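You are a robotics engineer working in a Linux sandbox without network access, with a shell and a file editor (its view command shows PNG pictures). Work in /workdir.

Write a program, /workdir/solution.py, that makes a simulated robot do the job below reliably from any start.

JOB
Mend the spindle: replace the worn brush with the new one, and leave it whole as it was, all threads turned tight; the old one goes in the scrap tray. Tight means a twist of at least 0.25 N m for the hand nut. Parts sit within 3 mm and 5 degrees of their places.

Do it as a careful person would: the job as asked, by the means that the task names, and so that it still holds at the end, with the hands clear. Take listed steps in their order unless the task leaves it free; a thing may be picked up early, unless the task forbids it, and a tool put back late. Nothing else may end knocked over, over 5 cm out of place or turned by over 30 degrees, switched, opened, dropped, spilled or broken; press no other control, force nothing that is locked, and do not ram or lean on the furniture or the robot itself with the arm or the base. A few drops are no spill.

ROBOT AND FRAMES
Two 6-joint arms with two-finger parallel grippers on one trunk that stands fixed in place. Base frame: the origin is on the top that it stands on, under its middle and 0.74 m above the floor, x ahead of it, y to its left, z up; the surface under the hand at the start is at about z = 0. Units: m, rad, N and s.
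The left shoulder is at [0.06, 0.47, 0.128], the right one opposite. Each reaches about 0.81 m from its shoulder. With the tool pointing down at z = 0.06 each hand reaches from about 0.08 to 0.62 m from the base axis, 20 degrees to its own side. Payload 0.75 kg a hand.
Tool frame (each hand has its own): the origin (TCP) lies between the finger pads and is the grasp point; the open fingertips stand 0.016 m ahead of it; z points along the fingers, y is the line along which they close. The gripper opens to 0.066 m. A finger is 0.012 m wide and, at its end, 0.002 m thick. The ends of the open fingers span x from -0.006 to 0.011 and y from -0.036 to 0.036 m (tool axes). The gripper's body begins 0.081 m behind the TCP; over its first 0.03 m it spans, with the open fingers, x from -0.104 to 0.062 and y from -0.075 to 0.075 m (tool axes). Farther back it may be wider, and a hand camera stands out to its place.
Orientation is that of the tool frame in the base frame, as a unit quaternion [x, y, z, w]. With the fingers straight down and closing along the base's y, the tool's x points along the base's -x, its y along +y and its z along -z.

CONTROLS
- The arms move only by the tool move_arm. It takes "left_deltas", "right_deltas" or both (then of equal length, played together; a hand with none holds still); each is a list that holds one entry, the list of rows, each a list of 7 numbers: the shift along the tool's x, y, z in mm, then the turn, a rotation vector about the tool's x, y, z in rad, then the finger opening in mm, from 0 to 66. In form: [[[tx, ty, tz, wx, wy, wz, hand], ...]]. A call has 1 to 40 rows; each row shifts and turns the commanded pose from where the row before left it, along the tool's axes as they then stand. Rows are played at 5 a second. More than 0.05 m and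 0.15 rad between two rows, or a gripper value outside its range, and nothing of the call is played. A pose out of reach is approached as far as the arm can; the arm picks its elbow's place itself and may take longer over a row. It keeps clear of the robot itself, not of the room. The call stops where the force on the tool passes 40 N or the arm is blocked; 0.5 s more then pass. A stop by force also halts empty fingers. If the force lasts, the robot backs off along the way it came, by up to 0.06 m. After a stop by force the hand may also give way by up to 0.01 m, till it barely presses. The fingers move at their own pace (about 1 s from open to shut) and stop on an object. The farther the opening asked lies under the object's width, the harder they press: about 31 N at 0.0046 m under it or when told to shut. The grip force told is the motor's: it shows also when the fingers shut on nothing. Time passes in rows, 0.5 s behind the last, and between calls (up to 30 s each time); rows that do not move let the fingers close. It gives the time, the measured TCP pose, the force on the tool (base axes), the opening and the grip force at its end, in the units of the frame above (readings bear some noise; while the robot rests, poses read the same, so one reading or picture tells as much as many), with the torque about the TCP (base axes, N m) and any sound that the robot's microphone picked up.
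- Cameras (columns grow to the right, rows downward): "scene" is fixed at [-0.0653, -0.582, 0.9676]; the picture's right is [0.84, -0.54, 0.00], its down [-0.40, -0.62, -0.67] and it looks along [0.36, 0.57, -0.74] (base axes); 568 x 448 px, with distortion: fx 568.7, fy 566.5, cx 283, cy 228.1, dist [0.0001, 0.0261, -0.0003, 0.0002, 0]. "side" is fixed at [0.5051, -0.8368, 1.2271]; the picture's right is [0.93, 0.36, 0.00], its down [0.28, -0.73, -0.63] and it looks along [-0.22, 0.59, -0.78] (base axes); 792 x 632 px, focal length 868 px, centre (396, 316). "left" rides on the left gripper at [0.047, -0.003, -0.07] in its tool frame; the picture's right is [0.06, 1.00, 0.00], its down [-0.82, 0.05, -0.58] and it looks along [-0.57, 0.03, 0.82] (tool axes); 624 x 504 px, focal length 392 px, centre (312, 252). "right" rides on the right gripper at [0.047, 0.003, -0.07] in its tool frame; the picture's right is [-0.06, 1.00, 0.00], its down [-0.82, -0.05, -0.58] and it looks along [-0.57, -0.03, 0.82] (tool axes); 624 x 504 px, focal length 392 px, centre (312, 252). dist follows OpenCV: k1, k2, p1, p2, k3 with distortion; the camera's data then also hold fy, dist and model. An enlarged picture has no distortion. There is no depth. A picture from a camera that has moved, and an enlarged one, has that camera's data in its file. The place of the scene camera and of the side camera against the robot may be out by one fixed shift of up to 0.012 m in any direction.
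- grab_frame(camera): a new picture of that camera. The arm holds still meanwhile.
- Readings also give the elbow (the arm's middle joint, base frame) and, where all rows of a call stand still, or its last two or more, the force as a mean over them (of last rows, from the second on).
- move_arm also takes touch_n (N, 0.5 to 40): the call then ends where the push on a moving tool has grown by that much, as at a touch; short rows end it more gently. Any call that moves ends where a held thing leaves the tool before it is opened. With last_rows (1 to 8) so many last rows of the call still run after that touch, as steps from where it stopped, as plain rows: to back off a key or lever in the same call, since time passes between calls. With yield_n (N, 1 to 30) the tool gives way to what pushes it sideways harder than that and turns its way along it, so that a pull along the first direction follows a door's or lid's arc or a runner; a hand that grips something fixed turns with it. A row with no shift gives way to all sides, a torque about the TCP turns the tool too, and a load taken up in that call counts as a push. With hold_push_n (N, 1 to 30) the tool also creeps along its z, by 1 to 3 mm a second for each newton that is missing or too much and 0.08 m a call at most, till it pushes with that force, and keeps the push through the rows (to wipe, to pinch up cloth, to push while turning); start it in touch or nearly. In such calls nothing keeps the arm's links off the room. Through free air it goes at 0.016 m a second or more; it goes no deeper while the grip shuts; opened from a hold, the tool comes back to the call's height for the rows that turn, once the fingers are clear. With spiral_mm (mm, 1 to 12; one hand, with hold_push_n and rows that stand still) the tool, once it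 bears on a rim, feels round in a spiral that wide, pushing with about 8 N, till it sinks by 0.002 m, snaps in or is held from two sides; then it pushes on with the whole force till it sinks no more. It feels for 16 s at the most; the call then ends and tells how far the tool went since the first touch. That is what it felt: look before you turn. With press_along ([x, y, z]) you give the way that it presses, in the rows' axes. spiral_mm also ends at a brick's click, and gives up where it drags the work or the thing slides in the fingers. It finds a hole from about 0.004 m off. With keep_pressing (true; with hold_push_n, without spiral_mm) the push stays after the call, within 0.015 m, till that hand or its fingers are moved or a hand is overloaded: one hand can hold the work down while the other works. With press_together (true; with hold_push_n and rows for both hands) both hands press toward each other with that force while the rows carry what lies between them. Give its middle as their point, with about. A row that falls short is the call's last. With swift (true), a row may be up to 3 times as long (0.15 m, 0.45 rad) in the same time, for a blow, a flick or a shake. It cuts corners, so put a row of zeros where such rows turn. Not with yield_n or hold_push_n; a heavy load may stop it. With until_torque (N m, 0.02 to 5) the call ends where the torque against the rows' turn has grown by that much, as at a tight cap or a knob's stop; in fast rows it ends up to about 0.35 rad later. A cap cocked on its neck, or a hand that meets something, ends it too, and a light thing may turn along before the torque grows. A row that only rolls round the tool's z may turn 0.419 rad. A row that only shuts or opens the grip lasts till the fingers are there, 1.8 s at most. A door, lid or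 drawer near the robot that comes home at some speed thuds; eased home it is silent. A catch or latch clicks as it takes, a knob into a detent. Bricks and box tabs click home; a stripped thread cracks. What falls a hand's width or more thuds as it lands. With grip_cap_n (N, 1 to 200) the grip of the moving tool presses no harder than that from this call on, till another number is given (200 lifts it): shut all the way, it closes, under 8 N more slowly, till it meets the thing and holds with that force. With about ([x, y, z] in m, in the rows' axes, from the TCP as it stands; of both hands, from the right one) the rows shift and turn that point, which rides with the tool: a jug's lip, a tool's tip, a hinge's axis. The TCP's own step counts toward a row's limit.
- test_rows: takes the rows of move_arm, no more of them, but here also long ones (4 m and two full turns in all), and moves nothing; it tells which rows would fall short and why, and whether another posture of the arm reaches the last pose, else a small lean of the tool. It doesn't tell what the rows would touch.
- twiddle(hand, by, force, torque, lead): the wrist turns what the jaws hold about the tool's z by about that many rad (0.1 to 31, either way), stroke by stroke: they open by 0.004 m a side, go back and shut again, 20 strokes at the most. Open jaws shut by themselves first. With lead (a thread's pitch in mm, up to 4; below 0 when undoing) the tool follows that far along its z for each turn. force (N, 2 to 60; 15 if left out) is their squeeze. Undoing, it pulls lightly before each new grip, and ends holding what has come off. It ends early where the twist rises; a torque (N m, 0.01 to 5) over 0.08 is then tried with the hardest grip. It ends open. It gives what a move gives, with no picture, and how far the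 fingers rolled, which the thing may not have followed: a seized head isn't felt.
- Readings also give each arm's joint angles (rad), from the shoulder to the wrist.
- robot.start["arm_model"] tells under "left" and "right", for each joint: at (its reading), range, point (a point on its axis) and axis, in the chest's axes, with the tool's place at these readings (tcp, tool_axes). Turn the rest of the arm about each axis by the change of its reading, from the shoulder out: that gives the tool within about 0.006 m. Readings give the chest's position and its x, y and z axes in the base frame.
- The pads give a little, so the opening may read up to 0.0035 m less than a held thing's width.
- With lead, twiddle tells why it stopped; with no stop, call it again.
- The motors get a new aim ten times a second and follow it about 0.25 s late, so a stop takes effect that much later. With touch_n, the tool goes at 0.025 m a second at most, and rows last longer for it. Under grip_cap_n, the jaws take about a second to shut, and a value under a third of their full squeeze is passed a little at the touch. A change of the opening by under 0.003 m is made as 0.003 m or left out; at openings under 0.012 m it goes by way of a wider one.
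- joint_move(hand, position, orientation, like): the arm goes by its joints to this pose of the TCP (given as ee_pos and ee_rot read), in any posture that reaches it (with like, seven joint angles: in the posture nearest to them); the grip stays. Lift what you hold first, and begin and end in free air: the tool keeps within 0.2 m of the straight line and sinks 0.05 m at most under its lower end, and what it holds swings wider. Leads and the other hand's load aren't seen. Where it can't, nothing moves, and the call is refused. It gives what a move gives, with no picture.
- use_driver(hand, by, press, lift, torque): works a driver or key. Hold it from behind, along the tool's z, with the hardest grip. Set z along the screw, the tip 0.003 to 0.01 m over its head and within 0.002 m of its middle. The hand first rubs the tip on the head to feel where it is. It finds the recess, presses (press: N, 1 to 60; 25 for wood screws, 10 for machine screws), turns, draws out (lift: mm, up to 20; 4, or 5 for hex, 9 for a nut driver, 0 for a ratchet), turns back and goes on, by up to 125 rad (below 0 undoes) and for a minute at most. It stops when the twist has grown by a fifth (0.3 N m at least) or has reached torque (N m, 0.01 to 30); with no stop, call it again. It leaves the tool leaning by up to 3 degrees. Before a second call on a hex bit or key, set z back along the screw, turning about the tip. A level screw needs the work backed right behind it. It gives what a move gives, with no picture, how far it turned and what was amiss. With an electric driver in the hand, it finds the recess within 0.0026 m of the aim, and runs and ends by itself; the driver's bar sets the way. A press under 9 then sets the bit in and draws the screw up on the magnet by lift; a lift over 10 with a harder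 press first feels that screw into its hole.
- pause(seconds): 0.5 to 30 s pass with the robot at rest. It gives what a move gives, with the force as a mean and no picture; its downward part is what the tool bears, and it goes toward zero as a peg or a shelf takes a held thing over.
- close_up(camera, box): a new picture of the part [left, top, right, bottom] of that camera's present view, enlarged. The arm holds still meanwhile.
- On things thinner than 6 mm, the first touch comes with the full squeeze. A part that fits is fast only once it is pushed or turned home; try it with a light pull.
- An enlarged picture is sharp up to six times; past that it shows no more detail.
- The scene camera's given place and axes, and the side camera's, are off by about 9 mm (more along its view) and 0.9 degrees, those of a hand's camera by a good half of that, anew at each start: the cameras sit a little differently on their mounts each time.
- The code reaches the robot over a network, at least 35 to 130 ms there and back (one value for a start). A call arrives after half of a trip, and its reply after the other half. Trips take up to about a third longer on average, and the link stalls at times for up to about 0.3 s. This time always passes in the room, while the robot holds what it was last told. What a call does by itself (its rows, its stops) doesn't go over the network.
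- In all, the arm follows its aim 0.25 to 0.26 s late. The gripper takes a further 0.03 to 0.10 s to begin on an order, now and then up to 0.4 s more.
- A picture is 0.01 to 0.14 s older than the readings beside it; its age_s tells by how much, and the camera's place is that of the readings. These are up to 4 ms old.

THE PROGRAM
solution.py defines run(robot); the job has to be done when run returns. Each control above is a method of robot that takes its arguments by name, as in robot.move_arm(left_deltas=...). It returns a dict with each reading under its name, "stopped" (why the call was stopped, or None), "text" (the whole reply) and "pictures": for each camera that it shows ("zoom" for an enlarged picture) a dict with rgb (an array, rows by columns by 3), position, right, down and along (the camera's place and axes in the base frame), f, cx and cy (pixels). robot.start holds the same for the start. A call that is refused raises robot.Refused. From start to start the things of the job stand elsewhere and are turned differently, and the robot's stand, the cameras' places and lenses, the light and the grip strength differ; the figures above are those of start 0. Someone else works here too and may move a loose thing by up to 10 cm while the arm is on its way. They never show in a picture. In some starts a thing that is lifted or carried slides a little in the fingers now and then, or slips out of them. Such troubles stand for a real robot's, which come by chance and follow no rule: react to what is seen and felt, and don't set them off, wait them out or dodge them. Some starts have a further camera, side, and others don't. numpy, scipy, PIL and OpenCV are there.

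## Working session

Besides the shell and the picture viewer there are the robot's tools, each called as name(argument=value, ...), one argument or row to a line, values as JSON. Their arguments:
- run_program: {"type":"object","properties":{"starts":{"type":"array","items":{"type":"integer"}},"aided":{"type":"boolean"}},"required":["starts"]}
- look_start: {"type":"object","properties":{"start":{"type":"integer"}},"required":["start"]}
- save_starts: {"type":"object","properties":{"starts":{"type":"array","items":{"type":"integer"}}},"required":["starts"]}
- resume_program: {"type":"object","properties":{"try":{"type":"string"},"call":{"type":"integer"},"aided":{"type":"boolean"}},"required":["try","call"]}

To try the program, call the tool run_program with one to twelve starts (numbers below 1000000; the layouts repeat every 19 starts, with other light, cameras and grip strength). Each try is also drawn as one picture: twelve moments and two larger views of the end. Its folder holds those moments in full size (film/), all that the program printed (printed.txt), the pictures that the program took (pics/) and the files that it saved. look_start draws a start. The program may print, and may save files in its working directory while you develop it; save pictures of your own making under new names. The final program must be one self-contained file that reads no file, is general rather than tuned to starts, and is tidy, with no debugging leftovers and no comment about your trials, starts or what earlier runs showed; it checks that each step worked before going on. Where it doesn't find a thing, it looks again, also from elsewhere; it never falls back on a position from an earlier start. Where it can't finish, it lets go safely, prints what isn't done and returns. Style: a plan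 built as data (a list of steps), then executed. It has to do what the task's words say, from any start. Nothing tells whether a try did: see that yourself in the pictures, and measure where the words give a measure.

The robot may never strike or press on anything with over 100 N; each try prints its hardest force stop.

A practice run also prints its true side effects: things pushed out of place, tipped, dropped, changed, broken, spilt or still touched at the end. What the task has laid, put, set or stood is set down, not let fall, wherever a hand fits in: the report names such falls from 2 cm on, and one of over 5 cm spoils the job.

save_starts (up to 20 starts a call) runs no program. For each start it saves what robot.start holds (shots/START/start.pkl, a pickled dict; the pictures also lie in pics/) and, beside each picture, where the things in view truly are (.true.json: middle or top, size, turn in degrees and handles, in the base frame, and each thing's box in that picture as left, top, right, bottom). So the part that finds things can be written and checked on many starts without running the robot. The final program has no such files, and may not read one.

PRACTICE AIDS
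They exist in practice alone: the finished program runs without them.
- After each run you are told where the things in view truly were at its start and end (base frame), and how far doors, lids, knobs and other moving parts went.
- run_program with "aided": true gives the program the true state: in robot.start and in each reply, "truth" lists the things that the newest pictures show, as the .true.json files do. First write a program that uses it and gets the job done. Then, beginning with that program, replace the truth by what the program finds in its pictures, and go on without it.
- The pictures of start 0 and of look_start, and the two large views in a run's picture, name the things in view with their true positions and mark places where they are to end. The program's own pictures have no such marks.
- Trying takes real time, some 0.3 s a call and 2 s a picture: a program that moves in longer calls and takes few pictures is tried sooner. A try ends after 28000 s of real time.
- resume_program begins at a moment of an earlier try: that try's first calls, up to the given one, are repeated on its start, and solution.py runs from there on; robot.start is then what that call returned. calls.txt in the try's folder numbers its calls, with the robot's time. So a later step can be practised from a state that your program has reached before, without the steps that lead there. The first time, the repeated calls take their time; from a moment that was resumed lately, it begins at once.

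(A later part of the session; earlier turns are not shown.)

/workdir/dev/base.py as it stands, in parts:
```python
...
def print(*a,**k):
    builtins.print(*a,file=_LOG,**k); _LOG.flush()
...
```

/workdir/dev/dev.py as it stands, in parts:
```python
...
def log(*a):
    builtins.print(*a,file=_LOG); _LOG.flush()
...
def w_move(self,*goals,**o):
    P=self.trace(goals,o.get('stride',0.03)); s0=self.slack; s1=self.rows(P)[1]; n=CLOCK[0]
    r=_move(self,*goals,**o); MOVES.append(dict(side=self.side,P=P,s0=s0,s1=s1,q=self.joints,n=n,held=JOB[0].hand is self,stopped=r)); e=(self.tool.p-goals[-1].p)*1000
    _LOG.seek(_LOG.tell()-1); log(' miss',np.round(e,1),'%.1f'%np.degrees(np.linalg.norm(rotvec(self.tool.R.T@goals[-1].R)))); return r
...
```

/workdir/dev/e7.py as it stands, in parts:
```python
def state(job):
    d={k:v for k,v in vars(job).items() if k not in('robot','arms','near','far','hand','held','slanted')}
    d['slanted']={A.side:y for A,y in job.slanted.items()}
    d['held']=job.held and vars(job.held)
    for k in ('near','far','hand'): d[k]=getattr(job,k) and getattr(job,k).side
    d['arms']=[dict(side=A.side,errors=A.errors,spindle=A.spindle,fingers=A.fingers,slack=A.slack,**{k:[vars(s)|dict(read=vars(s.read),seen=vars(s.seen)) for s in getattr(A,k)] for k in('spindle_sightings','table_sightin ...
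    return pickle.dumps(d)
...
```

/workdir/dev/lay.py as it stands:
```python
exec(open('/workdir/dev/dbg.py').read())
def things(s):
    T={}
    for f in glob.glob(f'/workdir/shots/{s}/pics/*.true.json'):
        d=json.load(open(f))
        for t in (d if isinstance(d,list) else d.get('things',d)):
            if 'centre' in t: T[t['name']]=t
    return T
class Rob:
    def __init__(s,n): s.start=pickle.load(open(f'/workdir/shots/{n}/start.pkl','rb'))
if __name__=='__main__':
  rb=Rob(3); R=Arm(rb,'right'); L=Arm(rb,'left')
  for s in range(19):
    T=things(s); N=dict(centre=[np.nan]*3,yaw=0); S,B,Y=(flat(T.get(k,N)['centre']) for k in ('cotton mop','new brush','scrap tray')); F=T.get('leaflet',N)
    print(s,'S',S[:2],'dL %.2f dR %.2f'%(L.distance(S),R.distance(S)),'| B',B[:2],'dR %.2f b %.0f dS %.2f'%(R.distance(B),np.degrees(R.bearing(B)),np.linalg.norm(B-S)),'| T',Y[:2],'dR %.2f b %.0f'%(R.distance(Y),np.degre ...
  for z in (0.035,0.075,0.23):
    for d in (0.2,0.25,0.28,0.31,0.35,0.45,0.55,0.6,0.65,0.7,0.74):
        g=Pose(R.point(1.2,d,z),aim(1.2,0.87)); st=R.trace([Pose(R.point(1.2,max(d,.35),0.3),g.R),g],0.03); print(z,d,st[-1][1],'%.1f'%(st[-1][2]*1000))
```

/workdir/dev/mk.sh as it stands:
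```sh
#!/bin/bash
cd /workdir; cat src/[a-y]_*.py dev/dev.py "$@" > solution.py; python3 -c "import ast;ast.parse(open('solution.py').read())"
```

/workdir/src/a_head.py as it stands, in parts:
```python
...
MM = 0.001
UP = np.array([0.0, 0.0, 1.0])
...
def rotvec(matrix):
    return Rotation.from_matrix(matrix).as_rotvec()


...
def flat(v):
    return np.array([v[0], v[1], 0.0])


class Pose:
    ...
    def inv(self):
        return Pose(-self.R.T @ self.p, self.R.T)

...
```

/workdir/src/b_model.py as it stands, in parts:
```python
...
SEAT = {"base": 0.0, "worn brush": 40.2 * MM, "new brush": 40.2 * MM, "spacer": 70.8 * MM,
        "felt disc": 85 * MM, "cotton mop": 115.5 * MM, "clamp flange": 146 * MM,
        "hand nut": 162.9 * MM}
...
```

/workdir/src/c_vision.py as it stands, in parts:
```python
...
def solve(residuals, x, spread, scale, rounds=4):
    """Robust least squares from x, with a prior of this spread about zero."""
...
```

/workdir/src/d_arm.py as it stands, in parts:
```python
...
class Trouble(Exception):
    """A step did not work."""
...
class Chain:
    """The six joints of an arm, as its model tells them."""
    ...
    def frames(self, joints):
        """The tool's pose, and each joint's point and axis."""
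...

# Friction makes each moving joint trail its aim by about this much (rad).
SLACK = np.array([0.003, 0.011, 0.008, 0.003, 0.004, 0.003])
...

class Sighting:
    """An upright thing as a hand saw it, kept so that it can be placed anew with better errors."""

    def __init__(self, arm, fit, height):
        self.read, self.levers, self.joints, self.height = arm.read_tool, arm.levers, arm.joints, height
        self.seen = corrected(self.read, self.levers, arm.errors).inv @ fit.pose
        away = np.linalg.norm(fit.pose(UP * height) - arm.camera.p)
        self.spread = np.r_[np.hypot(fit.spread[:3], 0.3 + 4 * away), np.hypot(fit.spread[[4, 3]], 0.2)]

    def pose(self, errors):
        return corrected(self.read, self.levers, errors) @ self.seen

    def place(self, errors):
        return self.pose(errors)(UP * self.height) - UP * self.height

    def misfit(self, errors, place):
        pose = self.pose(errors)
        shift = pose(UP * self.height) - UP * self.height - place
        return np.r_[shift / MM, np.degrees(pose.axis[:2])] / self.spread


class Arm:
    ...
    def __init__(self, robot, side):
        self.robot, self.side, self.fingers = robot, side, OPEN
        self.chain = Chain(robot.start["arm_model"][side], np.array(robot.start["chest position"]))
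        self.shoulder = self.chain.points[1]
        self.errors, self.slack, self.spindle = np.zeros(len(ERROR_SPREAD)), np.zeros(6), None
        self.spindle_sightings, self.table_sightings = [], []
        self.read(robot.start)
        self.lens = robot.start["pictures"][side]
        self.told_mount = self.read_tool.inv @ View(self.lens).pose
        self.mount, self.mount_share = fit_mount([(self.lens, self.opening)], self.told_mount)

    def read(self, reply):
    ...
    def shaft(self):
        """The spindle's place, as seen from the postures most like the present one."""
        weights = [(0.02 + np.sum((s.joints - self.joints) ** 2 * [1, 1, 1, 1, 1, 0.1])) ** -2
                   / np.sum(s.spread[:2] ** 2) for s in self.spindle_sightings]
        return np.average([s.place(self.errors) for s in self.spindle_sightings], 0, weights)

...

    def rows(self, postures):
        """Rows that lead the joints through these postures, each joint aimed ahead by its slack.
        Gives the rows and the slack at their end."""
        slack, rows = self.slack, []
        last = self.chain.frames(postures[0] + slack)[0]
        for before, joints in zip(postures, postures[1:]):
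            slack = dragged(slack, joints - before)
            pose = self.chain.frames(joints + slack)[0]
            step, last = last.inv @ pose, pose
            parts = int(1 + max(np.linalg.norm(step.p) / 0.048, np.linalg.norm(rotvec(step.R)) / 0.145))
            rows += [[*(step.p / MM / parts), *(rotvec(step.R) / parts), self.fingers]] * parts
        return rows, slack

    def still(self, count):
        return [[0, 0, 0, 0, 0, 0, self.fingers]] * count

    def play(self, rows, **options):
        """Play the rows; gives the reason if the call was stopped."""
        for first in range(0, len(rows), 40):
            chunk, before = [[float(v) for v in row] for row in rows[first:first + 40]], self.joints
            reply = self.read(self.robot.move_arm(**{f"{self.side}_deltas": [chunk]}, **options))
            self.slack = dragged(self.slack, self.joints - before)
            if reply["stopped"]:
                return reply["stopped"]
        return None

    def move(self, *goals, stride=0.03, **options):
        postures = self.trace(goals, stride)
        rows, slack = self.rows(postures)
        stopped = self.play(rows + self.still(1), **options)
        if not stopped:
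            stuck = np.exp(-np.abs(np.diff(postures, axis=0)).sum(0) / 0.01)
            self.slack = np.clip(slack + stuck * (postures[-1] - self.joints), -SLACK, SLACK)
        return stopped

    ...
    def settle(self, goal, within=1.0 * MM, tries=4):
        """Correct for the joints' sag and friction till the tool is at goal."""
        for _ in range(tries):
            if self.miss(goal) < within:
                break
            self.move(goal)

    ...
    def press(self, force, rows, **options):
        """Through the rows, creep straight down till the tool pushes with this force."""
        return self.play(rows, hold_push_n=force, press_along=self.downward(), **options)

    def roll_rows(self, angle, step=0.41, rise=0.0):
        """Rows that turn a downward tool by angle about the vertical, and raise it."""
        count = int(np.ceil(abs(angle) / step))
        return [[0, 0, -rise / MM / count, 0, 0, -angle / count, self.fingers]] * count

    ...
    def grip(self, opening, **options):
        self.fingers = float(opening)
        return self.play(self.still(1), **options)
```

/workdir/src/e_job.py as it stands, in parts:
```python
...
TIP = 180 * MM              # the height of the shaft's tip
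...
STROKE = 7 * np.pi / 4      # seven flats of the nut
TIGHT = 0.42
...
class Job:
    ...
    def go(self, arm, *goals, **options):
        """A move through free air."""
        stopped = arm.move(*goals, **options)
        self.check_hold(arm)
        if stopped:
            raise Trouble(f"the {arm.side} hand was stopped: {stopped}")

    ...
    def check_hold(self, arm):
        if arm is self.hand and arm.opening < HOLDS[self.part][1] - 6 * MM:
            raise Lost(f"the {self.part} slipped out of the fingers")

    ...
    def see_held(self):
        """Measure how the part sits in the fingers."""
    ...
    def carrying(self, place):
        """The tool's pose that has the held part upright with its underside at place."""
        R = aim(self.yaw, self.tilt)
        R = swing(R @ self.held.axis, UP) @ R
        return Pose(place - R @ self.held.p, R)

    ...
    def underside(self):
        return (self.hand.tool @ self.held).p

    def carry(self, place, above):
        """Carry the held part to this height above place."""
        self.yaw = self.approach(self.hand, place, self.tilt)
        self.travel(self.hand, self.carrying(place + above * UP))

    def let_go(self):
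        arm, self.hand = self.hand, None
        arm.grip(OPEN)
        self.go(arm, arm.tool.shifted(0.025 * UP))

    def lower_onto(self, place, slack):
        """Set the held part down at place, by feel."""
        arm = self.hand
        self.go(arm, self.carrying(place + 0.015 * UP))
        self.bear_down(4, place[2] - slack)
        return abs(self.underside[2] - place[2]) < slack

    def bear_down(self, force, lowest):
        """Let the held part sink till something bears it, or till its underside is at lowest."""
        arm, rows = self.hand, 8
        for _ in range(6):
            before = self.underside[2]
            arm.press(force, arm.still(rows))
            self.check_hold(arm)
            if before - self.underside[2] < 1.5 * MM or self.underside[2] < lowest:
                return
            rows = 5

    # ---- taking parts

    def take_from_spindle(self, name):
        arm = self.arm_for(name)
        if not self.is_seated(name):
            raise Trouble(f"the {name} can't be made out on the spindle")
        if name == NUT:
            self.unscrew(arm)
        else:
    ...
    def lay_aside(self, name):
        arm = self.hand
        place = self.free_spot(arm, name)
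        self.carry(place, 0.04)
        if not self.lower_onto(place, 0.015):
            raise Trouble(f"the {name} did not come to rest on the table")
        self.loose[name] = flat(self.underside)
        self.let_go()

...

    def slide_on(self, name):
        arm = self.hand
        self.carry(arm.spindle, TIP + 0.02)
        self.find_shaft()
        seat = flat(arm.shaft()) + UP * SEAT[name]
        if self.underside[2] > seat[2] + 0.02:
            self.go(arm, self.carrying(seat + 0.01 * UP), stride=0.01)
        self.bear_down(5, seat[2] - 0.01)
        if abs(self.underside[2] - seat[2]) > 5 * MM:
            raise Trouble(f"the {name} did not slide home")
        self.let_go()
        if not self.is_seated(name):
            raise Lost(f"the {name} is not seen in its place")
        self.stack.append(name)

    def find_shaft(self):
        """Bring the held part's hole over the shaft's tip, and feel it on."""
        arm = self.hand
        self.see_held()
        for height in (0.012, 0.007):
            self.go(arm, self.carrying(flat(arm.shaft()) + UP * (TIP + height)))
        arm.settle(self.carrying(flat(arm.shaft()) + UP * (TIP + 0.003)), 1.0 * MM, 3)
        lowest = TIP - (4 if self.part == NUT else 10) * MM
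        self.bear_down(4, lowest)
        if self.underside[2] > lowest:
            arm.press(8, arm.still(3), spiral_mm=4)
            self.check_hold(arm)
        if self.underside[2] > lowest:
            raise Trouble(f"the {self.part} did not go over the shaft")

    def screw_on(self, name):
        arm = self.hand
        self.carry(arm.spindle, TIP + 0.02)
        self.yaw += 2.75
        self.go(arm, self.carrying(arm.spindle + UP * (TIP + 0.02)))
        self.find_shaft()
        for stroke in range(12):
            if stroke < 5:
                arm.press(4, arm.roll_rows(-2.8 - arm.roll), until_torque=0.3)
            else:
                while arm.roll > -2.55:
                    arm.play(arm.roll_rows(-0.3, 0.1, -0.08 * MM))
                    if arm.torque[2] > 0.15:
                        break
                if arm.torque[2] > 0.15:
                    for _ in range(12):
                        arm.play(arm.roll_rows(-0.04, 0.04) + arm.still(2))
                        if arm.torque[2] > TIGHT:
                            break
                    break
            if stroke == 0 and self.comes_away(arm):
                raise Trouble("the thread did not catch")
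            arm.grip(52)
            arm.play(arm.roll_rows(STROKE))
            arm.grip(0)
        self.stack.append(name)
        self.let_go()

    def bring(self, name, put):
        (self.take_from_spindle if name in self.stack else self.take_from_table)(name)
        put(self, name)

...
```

```bash
cd /workdir && cat > dev/lg.sh <<'E'
#!/bin/bash
# lg.sh run from to [width]
sed -n "/$2/,/$3/p" /workdir/runs/$1/log.txt | grep -v '^ *$' | sed 's/ q=\[[^]]*\]//; s/  */ /g; s/\[ /[/g; s/ \]/]/g; s/ sp=.*//' | cut -c1-${4:-170}
E
chmod +x dev/lg.sh; dev/lg.sh 014_start0 '== 9' FAILED | grep -v -E "grasp|travel"
```

```text
== 9 put on the felt disc (call 214)
 #0 see_loose share=0.81 n=281 p=[360.8 667.9 -0.4] d=[-0.7 -0.2 -0.4] lean=[0.06 -0.03]
 L take_from_table* t=422 p=[361.2 668.2 39.5] F=[0. 0. -3.] Tz=-0.01 o=37.0 miss [0.8 -0.2 -0.3] 0.3
 #1 see_held share=0.71 n=161 p=[276.5 198. 197.2] d=[1.2 -0.3 -1.] lean=[-0.94 -1.16]
 L find_shaft*@S t=429 p=[1.1 1.7 191.4] F=[1. -1. 1.] Tz=0.01 o=37.0 miss [1.2 1.8 -0.6] 0.3
 L find_shaft*@S t=430 p=[0.6 0.4 185.2] F=[1. -1. 1.] Tz=-0.01 o=37.0 miss [0.7 0.4 -1.8] 0.1
 L find_shaft settle*@S t=431 p=[-0.4 0.1 182.1] F=[-2. -0. -0.] Tz=0.00 o=37.0 miss [-0.4 -0. -0.9] 0.2
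 L bear_down*@S t=433 p=[-0.2 -0.4 169.6] F=[0. -0. 1.] Tz=0.03 o=37.0 
 truth {'centre': [0.28, 0.2, 0.187], 'tilt': 0, 'foot_top_z': [0.171, 0.203]}
 L slide_on*@S t=435 p=[-0.4 -0.4 158.] F=[1. -0. 2.] Tz=-0.01 o=37.0 
 lean [0.06 -0.2] T [0.05 0.09 -0.01]
 L slide_on*@S t=436 p=[-0. -0.4 148.6] F=[0. -0. 1.] Tz=0.04 o=37.0 
 lean [0. -0.05] T [0.07 0.07 0.04]
 L slide_on*@S t=438 p=[0.1 -0.5 137.6] F=[1. -0. 1.] Tz=0.00 o=37.0 
 lean [0.05 -0.2] T [0.08 0.12 0.]
 L slide_on*@S t=439 p=[-0.2 -0.2 126.5] F=[0. -0. 2.] Tz=-0.03 o=37.0 
 lean [0.04 -0.21] T [0.09 0.08 -0.03]
 L slide_on*@S t=440 p=[-0.2 -0.3 116.2] F=[0. -0. 1.] Tz=0.01 o=37.0 
 lean [0.03 -0.22] T [0.1 0.09 0.01]
 L slide_on*@S t=442 p=[0.1 -0.5 106.3] F=[0. -0. 1.] Tz=-0.04 o=37.0 
 lean [0.02 -0.23] T [0.03 0.14 -0.04]
 L slide_on*@S t=443 p=[0.1 -0.4 95.5] F=[0. -0. 1.] Tz=0.02 o=37.0 
 lean [0.01 -0.24] T [0.01 0.1 0.02]
 L slide_on*@S t=444 p=[0.2 -0.5 85.5] F=[0. 0. 2.] Tz=0.04 o=37.0 
 lean [0. -0.25] T [0.06 0.08 0.04]
 L slide_on*@S t=446 p=[0.4 -0.7 83.3] F=[-2. 3. 10.] Tz=-0.03 o=37.0 
 lean [-0.16 -0.04] T [-0.21 0.21 -0.03]
 L slide_on*@S t=447 p=[0.4 -0.6 83.3] F=[-1. 2. 8.] Tz=0.05 o=37.0 
 lean [-0.16 -0.05] T [-0.21 0.07 0.05]
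 truth {'centre': [0.28, 0.2, 0.101], 'tilt': 0, 'foot_top_z': [0.085, 0.116]}
 #2 see_held share=0.65 n=149 p=[279. 196.3 83.5] d=[0.4 -0.3 0.2] lean=[-0.41 -0.03]
 L let_go grip@S t=449 p=[1.1 -2.1 119.3] F=[-0. 0. 1.] Tz=-0.01 o=65.9 
 L let_go@S t=450 p=[1.4 -2. 146.9] F=[0. -1. -3.] Tz=-0.01 o=65.9 miss [0.3 0.2 2.7] 0.3
 #3 see_spindle share=0.77 n=327 p=[279. 196.4 -0.] d=[1.1 -0.9 -0.] lean=[-0.33 0.32]
 #4 is_seated share=0.87 n=258 p=[278.5 196.8 85.] d=[0. 0. -0.] lean=[-0.28 0.22]
== 10 put on the cotton mop (call 245)
 #5 see_loose share=0.82 n=310 p=[220. 648.8 -0.2] d=[-1. -0.5 -0.2] lean=[0.19 0.05]
 L take_from_table* t=465 p=[220.1 649.9 42.] F=[1. -0. -4.] Tz=0.03 o=36.8 miss [-0.2 1. 2.1] 0.2
 #6 see_held share=0.66 n=151 p=[279.2 196.1 190.4] d=[1.1 -0.5 -0.9] lean=[-0.01 -1.13]
 L find_shaft*@S t=473 p=[-0.5 1. 190.1] F=[3. -5. 1.] Tz=0.03 o=36.8 miss [-0.4 0.9 -1.9] 0.4
 L find_shaft*@S t=474 p=[0.2 0.3 187.5] F=[2. -3. 2.] Tz=-0.01 o=36.8 miss [0.3 0.3 0.5] 0.2
 L find_shaft settle*@S t=474 p=[-0.1 0.5 182.8] F=[4. -3. 1.] Tz=0.00 o=36.8 miss [-0.1 0.4 -0.2] 0.3
 L bear_down*@S t=477 p=[0.2 0.1 170.] F=[3. -4. 1.] Tz=-0.02 o=36.8 
 L bear_down*@S t=478 p=[0.2 0.1 161.5] F=[3. -3. 1.] Tz=0.02 o=36.8 
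 truth {'centre': [0.28, 0.2, 0.179], 'tilt': 0, 'foot_top_z': [0.163, 0.195]}
 L slide_on*@S t=480 p=[0.1 0.5 152.4] F=[2. -2. 1.] Tz=0.00 o=36.8 
 lean [-0.38 0.41] T [0.05 0.07 0.]
 L slide_on*@S t=481 p=[-0.2 0.4 143.2] F=[2. -3. 1.] Tz=-0.01 o=36.8 
 lean [-0.54 0.61] T [0.06 0.08 -0.01]
 L slide_on*@S t=482 p=[-0. 0.1 135.3] F=[1. -1. 1.] Tz=-0.01 o=36.8 
 lean [-0.7 0.81] T [0.09 0.08 -0.01]
 L slide_on*@S t=484 p=[-0.1 0. 124.6] F=[0. -1. 2.] Tz=0.01 o=36.8 
 lean [-0.7 0.8] T [0.06 0.08 0.01]
 L slide_on*@S t=485 p=[-0.1 -0.1 114.8] F=[0. -1. 2.] Tz=0.00 o=36.8 
 lean [-0.71 0.79] T [0.1 0.12 0.]
 L slide_on*@S t=486 p=[0.8 -0.6 113.9] F=[-0. 0. 10.] Tz=0.01 o=36.8 
 lean [-0.97 1.05] T [0.12 0.05 0.01]
 truth {'centre': [0.28, 0.2, 0.132], 'tilt': 0, 'foot_top_z': [0.116, 0.147]}
 #7 see_held share=0.66 n=150 p=[278.8 197. 114.2] d=[-0.1 0.5 0.2] lean=[-0.05 0.08]
 L let_go grip@S t=488 p=[0.8 -1.1 149.2] F=[0. -0. 3.] Tz=0.00 o=65.8 
 L let_go@S t=489 p=[-0.2 0.1 175.3] F=[0. -1. -4.] Tz=0.02 o=65.8 miss [-0.9 1.2 1.1] 0.2
 #8 see_spindle share=0.76 n=339 p=[279.1 197.1 0.1] d=[1.3 -0.1 0.1] lean=[-0.37 0.12]
 #9 is_seated share=0.85 n=267 p=[278.4 197.4 115.6] d=[-0. 0. 0.] lean=[-0.22 0.14]
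== 11 put on the clamp flange (call 273)
 #10 see_loose share=0.86 n=195 p=[285.8 556.3 -0.2] d=[-1.5 -0.3 -0.2] lean=[0.23 -0.04]
 L take_from_table* t=502 p=[286.1 557.4 40.2] F=[1. 1. -4.] Tz=0.01 o=30.7 miss [0.3 0.3 0.3] 0.4
 #11 see_held share=0.73 n=134 p=[279.9 196.6 193.3] d=[1.2 -0.3 -1.2] lean=[0.5 -1.43]
 L find_shaft*@S t=509 p=[-0.7 0.6 191.] F=[3. -4. 1.] Tz=0.00 o=30.7 miss [-0.8 0.7 -1.] 0.3
 L find_shaft*@S t=510 p=[0.5 0.2 187.7] F=[-1. 2. 0.] Tz=0.00 o=30.7 miss [0.5 0.2 0.7] 0.1
 L find_shaft settle*@S t=511 p=[0.6 0.3 184.6] F=[0. 0. 2.] Tz=0.00 o=30.7 miss [0.6 0.3 1.6] 0.1
 L find_shaft settle*@S t=512 p=[0.1 0.5 179.1] F=[2. -2. 1.] Tz=0.01 o=30.7 miss [0.1 0.5 -3.9] 0.1
 L find_shaft settle*@S t=513 p=[0.1 0.4 183.3] F=[-1. 2. -2.] Tz=-0.04 o=30.7 miss [0.2 0.4 0.3] 0.2
 L bear_down*@S t=515 p=[0.7 -1.1 175.9] F=[1. -1. 1.] Tz=-0.04 o=30.7 
 L bear_down*@S t=517 p=[1. -1. 169.3] F=[-0. -0. 3.] Tz=-0.01 o=30.7 
 truth {'centre': [0.281, 0.199, 0.18], 'tilt': 0, 'foot_top_z': [0.171, 0.188]}
 L slide_on*@S t=518 p=[0.8 -0.9 159.7] F=[0. 0. 2.] Tz=0.02 o=30.7 
 lean [-0.4 0.67] T [0.09 0.07 0.02]
 L slide_on*@S t=520 p=[0.9 -1. 158.5] F=[-1. 2. 10.] Tz=0.00 o=30.7 
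 lean [-0.55 0.87] T [-0.05 0.06 0.]
 truth {'centre': [0.281, 0.199, 0.169], 'tilt': 0, 'foot_top_z': [0.161, 0.178]}
 #12 see_held share=0.85 n=157 p=[279.4 196. 158.5] d=[0.4 -0.1 0.1] lean=[0.2 -0.23]
 L slide_on*@S t=521 p=[0.7 -0.8 158.5] F=[-2. 3. 11.] Tz=-0.03 o=30.7 
 truth {'centre': [0.281, 0.199, 0.169], 'tilt': 0, 'foot_top_z': [0.161, 0.178]}
 L slide_on*@S t=523 p=[0.9 -0.9 158.3] F=[-2. 3. 15.] Tz=0.01 o=30.7 
 truth {'centre': [0.281, 0.199, 0.169], 'tilt': 0, 'foot_top_z': [0.161, 0.178]}
 L slide_on*@S t=524 p=[1. -1.1 144.2] F=[-1. 2. 10.] Tz=-0.01 o=30.5 
 truth {'centre': [0.28, 0.2, 0.156], 'tilt': 2, 'foot_top_z': [0.146, 0.166]}
== FAILED Traceback (most recent call last):
```

```bash
cd /workdir && cat > dev/mv.py <<'E'
exec(open('/workdir/dev/lay.py').read().split("if __name__")[0])
np.set_printoptions(precision=1,suppress=True,linewidth=200)
M=[]
for r in sys.argv[1:]:
    s=int(r.split('start')[1]); rb=Rob(s%19); ch={k:Chain(rb.start['arm_model'][k],np.array(rb.start['chest position'])) for k in('left','right')}
    for m in pickle.load(open(f'runs/{r}/moves.pkl','rb')):
        if m['stopped']: continue
        c=ch[m['side']]; P=m['P']; m['e']=m['q']-P[-1]; m['dz']=(c.frames(m['q'])[0].p-c.frames(P[-1])[0].p)*1000
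        def lev(q):
            T,pts,ax=c.frames(q); return np.array([-np.cross(ax[j],x-pts[j])[2] for j,x in((1,T.p),(1,pts[2]),(2,T.p),(4,T.p),(3,T.p))])
        m['dl']=lev(P[-1])-lev(P[0]); m['len']=np.abs(np.diff(P,axis=0)).sum(0); m['r']=r; M.append(m)
L=[m for m in M if m['len'].max()>0.3]
for m in sorted(L,key=lambda m:-abs(m['dz'][2]))[:14]: print(m['r'],m['side'][0],m['n'],int(m['held']),'dz',m['dz'],'e',m['e']*1000,'s0',m['s0'][1:3]*1000,'s1',m['s1'][1:3]*1000,'dl',m['dl'][:4]*100,'last',(m['P'][-1]-m['P'][-2])[1:3]*1000)
for j in range(6):
    A=np.array([np.r_[m['dl'],m['s1'][j],m['s0'][j],(m['P'][-1]-m['P'][-2])[j],1] for m in L]); b=np.array([m['e'][j] for m in L])
    c=np.linalg.lstsq(A,b,rcond=None)[0]; print(j,'rms %.1f -> %.1f'%(b.std()*1000,(b-A@c).std()*1000),np.round(c*1000,0))
E
python3 dev/mv.py 013_start0 013_start15 014_start0
```

```text
013_start0 l 163 1 dz [ -0.7   0.7 -14.4] e [ 15.8  26.5  18.2 -37.3   6.6  34. ] s0 [-11.   -7.9] s1 [11.  8.] dl [ -2.8 -14.8  12.   13.1] last [ 8.3 41.3]
013_start15 l 165 1 dz [ -2.1   2.3 -14.3] e [ 12.2  19.8  17.2 -22.3  10.3  20.4] s0 [-11.  -8.] s1 [11.  8.] dl [  3.4 -10.4  13.9  14.3] last [ 9.2 39.3]
013_start15 l 94 0 dz [ -3.4  -1.4 -12.4] e [ 18.   15.3  22.3 -16.2 -12.3   8.1] s0 [-11.   -7.9] s1 [11. -8.] dl [14.5  9.1  5.4  0.1] last [0. 0.]
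013_start0 r 141 1 dz [ -2.7   3.8 -11.8] e [  5.7  35.1 -38.   -0.9  28.8  -2.9] s0 [-11.   -7.9] s1 [11. -8.] dl [37.6 24.2 13.3 26. ] last [0. 0.]
013_start15 l 115 1 dz [ -3.5  -6.6 -11.5] e [-3.7 23.7 16.3 11.1  8.  -2.4] s0 [-11.  -8.] s1 [11.  8.] dl [ -2.9  10.7 -13.5 -13.9] last [69.4 33.6]
013_start0 l 112 1 dz [  1.2  -6.3 -10.5] e [ 5.  23.4  9.8  8.9  4.5  1.6] s0 [-11.  -8.] s1 [11.  8.] dl [  2.8  14.5 -11.7 -12.4] last [72.8 36. ]
013_start0 r 119 0 dz [  1.9   0.8 -10.5] e [ -2.9  23.7 -15.4   7.7  17.2  -6.4] s0 [-11.   8.] s1 [11.  8.] dl [41.4 26.9 14.6 15.5] last [40.4 40.7]
013_start0 r 2 0 dz [ 3.7  3.3 -9.8] e [-4.5 24.1 -0.8 -2.6 -0.9 -2.5] s0 [-11.   -7.9] s1 [11. -8.] dl [22.1 15.   7.1  5.8] last [0. 0.]
013_start15 l 108 0 dz [-2.   0.9 -8.5] e [ 16.1  21.2  11.2 -26.7   4.7  27.1] s0 [-11.   -7.7] s1 [11.  8.] dl [ -5.  -17.1  12.1   5.2] last [44.4 71.6]
013_start0 l 99 1 dz [-0.9 -2.3 -8.5] e [ -7.4  19.3   5.3  22.7  -4.1 -10.1] s0 [-11.  -8.] s1 [11.  8.] dl [ 1.1  4.5 -3.4 -0. ] last [36.4 46.8]
013_start15 l 80 0 dz [ 2.1 -3.2 -8.3] e [  4.2  25.3  -4.7 -10.7  -1.5   4.5] s0 [-11.  -8.] s1 [11. -8.] dl [14.7  8.8  5.9 -0.2] last [0. 0.]
013_start15 l 179 0 dz [-1.7 -1.4 -8.3] e [-10.3  15.8  11.2  22.5  -9.2 -14.7] s0 [11.  8.] s1 [11.  8.] dl [ 2.7 12.6 -9.9 -4.8] last [28.2 53.2]
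014_start0 l 32 1 dz [ 0.7 -1.  -8.2] e [ 5.6 16.7  8.  -9.3 -4.7  4.3] s0 [-11.  -8.] s1 [11. -8.] dl [10.8  6.8  4.  -0.2] last [0. 0.]
013_start0 l 176 0 dz [ 1.4 -4.9 -8.2] e [ 2.5 17.5  7.8 21.5 -6.4 -5.9] s0 [11.  8.] s1 [11.  8.] dl [10.7 20.2 -9.4 -4.1] last [27.8 52.9]
0 rms 8.9 -> 6.5 [  18.  -24.   43.  -19.   -5. 1417. -719.  -99.   -0.]
1 rms 12.8 -> 8.6 [  21.   22.   -1.   -6.    3.  466. -414.  -26.    2.]
2 rms 8.6 -> 7.0 [ -12.  -20.    8.  -11.  -11.  123. -306.    8.    2.]
3 rms 14.6 -> 11.0 [ -51.   66. -117.   62.  -30.  450.  -92.   32.   -0.]
4 rms 7.4 -> 6.9 [ 12.   4.   9.   3.  12. 123. -80.   7.   1.]
5 rms 12.6 -> 10.1 [ 36. -58.  94. -36.   4. 495. -90.  14.   0.]
```

```bash
cd /workdir && cat > dev/mv.py <<'E'
exec(open('/workdir/dev/lay.py').read().split("if __name__")[0])
from scipy.optimize import least_squares
np.set_printoptions(precision=1,suppress=True,linewidth=200)
M=[]
for r in sys.argv[1:]:
    s=int(r.split('start')[1]); rb=Rob(s%19); ch={k:Chain(rb.start['arm_model'][k],np.array(rb.start['chest position'])) for k in('left','right')}
    for m in pickle.load(open(f'runs/{r}/moves.pkl','rb')):
        if m['stopped']: continue
        c=m['c']=ch[m['side']]; P=m['P']
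        def lev(q):
            T,pts,ax=c.frames(q); f=lambda j,x:-np.cross(ax[j],x-pts[j])[2]
            return np.array([f(1,pts[2]),f(2,pts[4]),f(4,T.p),f(3,T.p),f(2,T.p)-f(2,pts[4])])
        m['l0'],m['l1']=lev(P[0]),lev(m['q']); m['step']=c.frames(P[0]+m['s0'])[0].inv@c.frames(P[-1]+m['s1'])[0]
        m['len']=np.abs(np.diff(P,axis=0)).sum(0); M.append(m)
L=[m for m in M if m['len'].max()>0.03]
def sag(l,x): return np.array([0,x[0]*l[0]+x[1]*l[1]+x[2]*l[4]+x[13],x[3]*l[1]+x[4]*l[4]+x[14],x[5]*l[3],x[6]*l[2],0])
def res(x):
    o=[]
    for m in L:
        c=m['c']; A=c.frames(m['P'][0]+m['s0']*x[7:13]-sag(m['l0'],x))[0]@m['step']; B=c.frames(m['q']+m['s1']*x[7:13]-sag(m['l1'],x))[0]
        o.append(np.r_[(A.p-B.p)*1000,rotvec(A.R@B.R.T)*200])
    return np.array(o)
x0=np.r_[np.zeros(7),np.ones(6),0,0]; big=np.array([m['len'].max()>0.3 for m in L])
print(len(L),res(x0)[big].std(0),res(x0)[~big].std(0))
f=least_squares(lambda x:np.r_[res(x).ravel(),(x-x0)[7:13]*3],x0,loss='soft_l1',max_nfev=8); np.set_printoptions(precision=3)
print(f.x); R=res(f.x); print(R[big].std(0),R[~big].std(0),np.abs(R[:,2]).max())
E
python3 dev/mv.py 013_start0 013_start15 014_start0
```

```text
206 [1.9 2.2 4.2 3.4 1.4 1. ] [1.  1.1 1.8 0.9 0.9 0.9]
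[0.034 0.005 0.011 0.003 0.011 0.004 0.005 0.999 0.994 0.997 1.    1.    0.999 0.012 0.004]
[1.777 1.426 2.228 1.058 0.99  0.973] [1.006 1.138 1.853 0.89  0.855 0.909] 9.375674900801378
```

```bash
cd /workdir && python3 - <<'E'
s=open('dev/mv.py').read()
s=s[:s.index('def sag')]+'''
def lag(l,s,x):
    b=l[1]+l[4]; a=l[0]+b
    return s*x[6:12]*np.array([1,1+x[12]*(a-0.4),1+x[13]*(b-0.35),1,1,1])-np.array([0,x[0]*a+x[1]*b+x[2],x[3]*b+x[4],0,x[5]*l[2],0])/100
def res(x):
    o=[]
    for m in L:
        c=m['c']; A=c.frames(m['P'][0]+lag(m['l0'],m['s0'],x))[0]@m['step']; B=c.frames(m['q']+lag(m['l1'],m['s1'],x))[0]
        o.append(np.r_[(A.p-B.p)*1000,rotvec(A.R@B.R.T)*200])
    return np.array(o)
x=x0=np.r_[np.zeros(6),np.ones(6),0,0]; big=np.array([m['len'].max()>0.3 for m in L]); np.set_printoptions(precision=2)
print(len(L),res(x0)[big].std(0),res(x0)[~big].std(0))
for k in range(2):
    r=res(x).ravel(); J=np.stack([(res(x+0.01*e).ravel()-r)/0.01 for e in np.eye(len(x))],1); x=x-np.linalg.solve(J.T@J+np.eye(len(x)),J.T@r+(x-x0))
print(x); R=res(x); print(R[big].std(0),R[~big].std(0),np.abs(R[:,2]).max())
'''
open('dev/mv.py','w').write(s)
E
python3 dev/mv.py 013_start0 013_start15 014_start0
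```

```text
206 [1.93 2.16 4.18 3.4  1.37 0.98] [1.   1.13 1.84 0.89 0.86 0.91]
[ 4.25 -0.4  -0.05  1.62  0.16  1.25  0.33  0.94  0.89  0.49  0.73  0.13  2.14  0.13]
[1.43 1.2  1.42 0.74 0.74 0.82] [0.93 0.95 1.12 0.77 0.79 0.78] 4.301837705118105
```

```bash
cd /workdir && python3 - <<'E'
p='src/d_arm.py'; s=open(p).read()
def sub(a,b,new):
    global s
    i=s.index(a); j=s.index(b,i+1) if b else len(s); s=s[:i]+new+s[j:]
sub('# Friction makes each','class Sighting','''# The joints are soft. Each sags (rad for a metre of lever) and, when it moves, trails its aim
# by its friction (rad, and rad for a metre of lever).
SAG = np.array([0, 0.04, 0.018, 0.012, 0.012, 0])
FRICTION = np.array([[0.001, 0.0015, 0.007, 0.0015, 0.003, 0.0005], [0, 0.022, 0, 0, 0, 0]])


def dragged(drag, step):
    """Which way friction holds each joint back (-1 to 1) after it has moved by step."""
    return drag + (np.sign(step) - drag) * (1 - np.exp(-np.abs(step) / 0.004))


''')
s=s.replace("self.errors, self.slack, self.spindle","self.errors, self.drag, self.spindle")
sub('    def rows(self','    def still(','''    def softness(self, joints):
        """Each joint's sag and friction in this posture."""
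        tool, points, axes = self.chain.frames(joints)
        lever = -np.cross(axes, tool.p - points)[:, 2]
        return SAG * lever, FRICTION[0] + FRICTION[1] * np.abs(lever)

    def rows(self, postures):
        """Rows that lead the joints through these postures, allowing for sag and friction.
        Gives the rows and the drag at their end."""
        drag, aims, rows = self.drag, [], []
        for step, joints in zip(np.diff(postures, axis=0, prepend=postures[:1]), postures):
            drag = dragged(drag, step)
            sag, friction = self.softness(joints)
            aims.append(self.chain.frames(joints - sag + drag * friction)[0])
        for step in (a.inv @ b for a, b in zip(aims, aims[1:])):
            parts = int(1 + max(np.linalg.norm(step.p) / 0.048, np.linalg.norm(rotvec(step.R)) / 0.145))
            rows += [[*(step.p / MM / parts), *(rotvec(step.R) / parts), self.fingers]] * parts
        return rows, drag

''')
s=s.replace("self.slack = dragged(self.slack,","self.drag = dragged(self.drag,").replace("rows, slack = self.rows","rows, drag = self.rows")
s=s.replace('''            self.slack = np.clip(slack + stuck * (postures[-1] - self.joints), -SLACK, SLACK)''','''            self.drag = np.clip(drag + stuck * (postures[-1] - self.joints) / self.softness(self.joints)[1], -1, 1)''')
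open(p,'w').write(s)

p='src/e_job.py'; s=open(p).read()
sub('    def bear_down(','    # ---- taking','''    def bear_down(self, force, height):
        """Let the held part sink, down to about this height, till something bears it."""
        arm = self.hand
        for _ in range(12):
            before = self.underside[2]
            arm.press(force, arm.still(int(np.clip((before - height) / (2.5 * MM), 5, 20))))
            self.check_hold(arm)
            if before - self.underside[2] < 1.5 * MM or self.underside[2] < height - 0.015:
                return

''')
s=s.replace("self.bear_down(4, place[2] - slack)","self.bear_down(4, place[2])")
sub('    def slide_on(','        self.let_go()','''    def slide_on(self, name):
        self.carry(self.hand.spindle, TIP + 0.025)
        self.thread_onto_shaft(SEAT[name])
''')
sub('    def find_shaft(','    def screw_on(','''    def thread_onto_shaft(self, seat):
        """Bring the held part's hole over the shaft's tip and let it sink to the height seat.
        Where its rim catches, on the tip or on the step under the thread, feel round."""
        arm = self.hand
        self.see_held()
        for height in (0.014, 0.008):
            self.go(arm, self.carrying(flat(arm.shaft()) + UP * (TIP + height)))
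        arm.settle(self.carrying(flat(arm.shaft()) + UP * (TIP + 0.003)), 1.0 * MM, 2)
        for _ in range(3):
            self.bear_down(5, seat)
            if self.underside[2] < seat + 2 * MM:
                return
            arm.press(8, arm.still(3), spiral_mm=3)
            self.check_hold(arm)
        raise Trouble(f"the {self.part} did not slide home")

''')
sub('    def screw_on(','    def bring(','''    def screw_on(self, name):
        arm = self.hand
        self.carry(arm.spindle, TIP + 0.025)
        self.yaw += 2.75
        self.go(arm, self.carrying(arm.spindle + UP * (TIP + 0.025)))
        self.thread_onto_shaft(TIP - 6 * MM)
        for stroke in range(12):
            if stroke < 5:
                arm.press(4, arm.roll_rows(-2.8 - arm.roll), until_torque=0.3)
            else:
                while arm.roll > -2.55:
                    arm.play(arm.roll_rows(-0.3, 0.1, -0.08 * MM))
                    if arm.torque[2] > 0.15:
                        break
                if arm.torque[2] > 0.15:
                    for _ in range(12):
                        arm.play(arm.roll_rows(-0.04, 0.04) + arm.still(2))
                        if arm.torque[2] > TIGHT:
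                            break
                    break
            arm.grip(52)
            arm.play(arm.roll_rows(STROKE))
            arm.grip(0)
        self.stack.append(name)
        self.let_go()

''')
open(p,'w').write(s)
for p in('dev/dev.py','dev/e7.py'):
    s=open(p).read().replace('s0=self.slack','s0=self.drag').replace('slack=A.slack','drag=A.drag'); open(p,'w').write(s)
E
cat > dev/x1.py <<'E'
_th=Job.thread_onto_shaft
E
dev/mk.sh dev/e7.py; echo "014_start0 11" > tmp/resume.txt; dev/lg.sh 013_start0 '== 1 ' '== 2' | grep -E "unscrew|comes|grasp grip" | head -12;  grep -E "unscrew|grasp grip" runs/013_start0/log.txt | sed 's/.*q=//' | head -12 | tr '\n' ' '
```

```text
 L unscrew@S t=71 p=[0.1 2. 228.7] F=[-3. 3. -3.] Tz=0.02 o=66.0 miss [0.4 1.7 -3.3] 0.5
 L unscrew@S t=75 p=[0.9 1.2 230.1] F=[-3. 2. -2.] Tz=0.00 o=66.0 miss [0.7 0.9 -1.9] 0.6
 L grasp grip@S t=81 p=[0.4 0.9 182.9] F=[-0. 1. 3.] Tz=0.03 o=37.8 
 L unscrew*@S t=84 p=[0.4 1.3 164.6] F=[-3. 5. 7.] Tz=-0.05 o=37.8 
 L unscrew grip*@S t=86 p=[-1.1 -0.2 163.5] F=[-2. 2. 2.] Tz=-0.02 o=51.8 
 L unscrew*@S t=89 p=[-0.4 -0.8 163.3] F=[0. 0. 1.] Tz=-0.01 o=51.8 
 L unscrew grip*@S t=90 p=[1. 0.6 163.1] F=[-0. -0. 1.] Tz=0.04 o=37.9 
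 L unscrew*@S t=93 p=[0.3 0.4 164.3] F=[-2. 3. 4.] Tz=-0.03 o=37.9 
 L unscrew grip*@S t=94 p=[-0.4 -0.3 163.9] F=[-1. 3. -0.] Tz=-0.01 o=51.8 
 L unscrew*@S t=97 p=[-0.6 -0.5 163.9] F=[-1. 1. 0.] Tz=0.01 o=51.8 
 L unscrew grip*@S t=99 p=[1. 0.7 163.8] F=[-1. 2. 1.] Tz=-0.03 o=38.2 
 L unscrew*@S t=102 p=[0.3 0.1 165.1] F=[0. 2. -0.] Tz=-0.05 o=38.2 
[-0.02  1.58 -1.35]  miss [ 0.4  1.7 -3.3] 0.5 [-0.03  1.59 -2.65]  miss [ 0.7  0.9 -1.9] 0.6 [-0.02  1.43 -2.7 ]  [-0.03  1.44  2.78]  [-0.02  1.44  2.8 ]  [-0.02  1.44 -2.69]  [-0.02  1.44 -2.7 ]  [-0.03  1.44  2.79]  [-0.02  1.44  2.8 ]  [-0.02  1.44 -2.69]  [-0.02  1.44 -2.7 ]  [-0.03  1.44  2.79]  
```

resume_program(
  try="014_start0",
  call=273,
)

```text
start 0: the program ran to its end; ended at 655 s after 100 calls; force stops 0; side effects: none; picture: runs/015_start0/film.png
truly, at the start (base frame, m): new brush middle [0.178, -0.146, 0.016], turned 81.0 degrees; felt disc middle [0.28, 0.2, 0.1], turned -90.0 degrees; cotton mop middle [0.28, 0.2, 0.131], turned -90.0 degrees; clamp flange middle [0.28, 0.2, 0.155], turned -90.0 degrees; hand nut middle [0.28, 0.2, 0.174], turned -90.0 degrees; worn brush middle [0.28, 0.2, 0.056], turned -90.0 degrees; scrap tray top [0.44, -0.175, 0.004], turned -90.0 degrees; leaflet middle [0.546, 0.352, 0.133], turned -78.0 degrees
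truly, at the end (base frame, m): new brush middle [0.28, 0.201, 0.056], turned 60.0 degrees; spacer middle [0.28, 0.2, 0.078], turned -101.0 degrees; felt disc middle [0.28, 0.2, 0.101], turned -90.0 degrees; cotton mop middle [0.28, 0.2, 0.131], turned -89.0 degrees; clamp flange middle [0.28, 0.2, 0.155], turned -89.0 degrees; hand nut middle [0.28, 0.2, 0.174], turned -52.0 degrees; worn brush middle [0.447, -0.165, 0.02], turned -101.0 degrees; scrap tray top [0.44, -0.175, 0.004], turned -90.0 degrees; leaflet middle [0.546, 0.352, 0.133], turned -78.0 degrees
```

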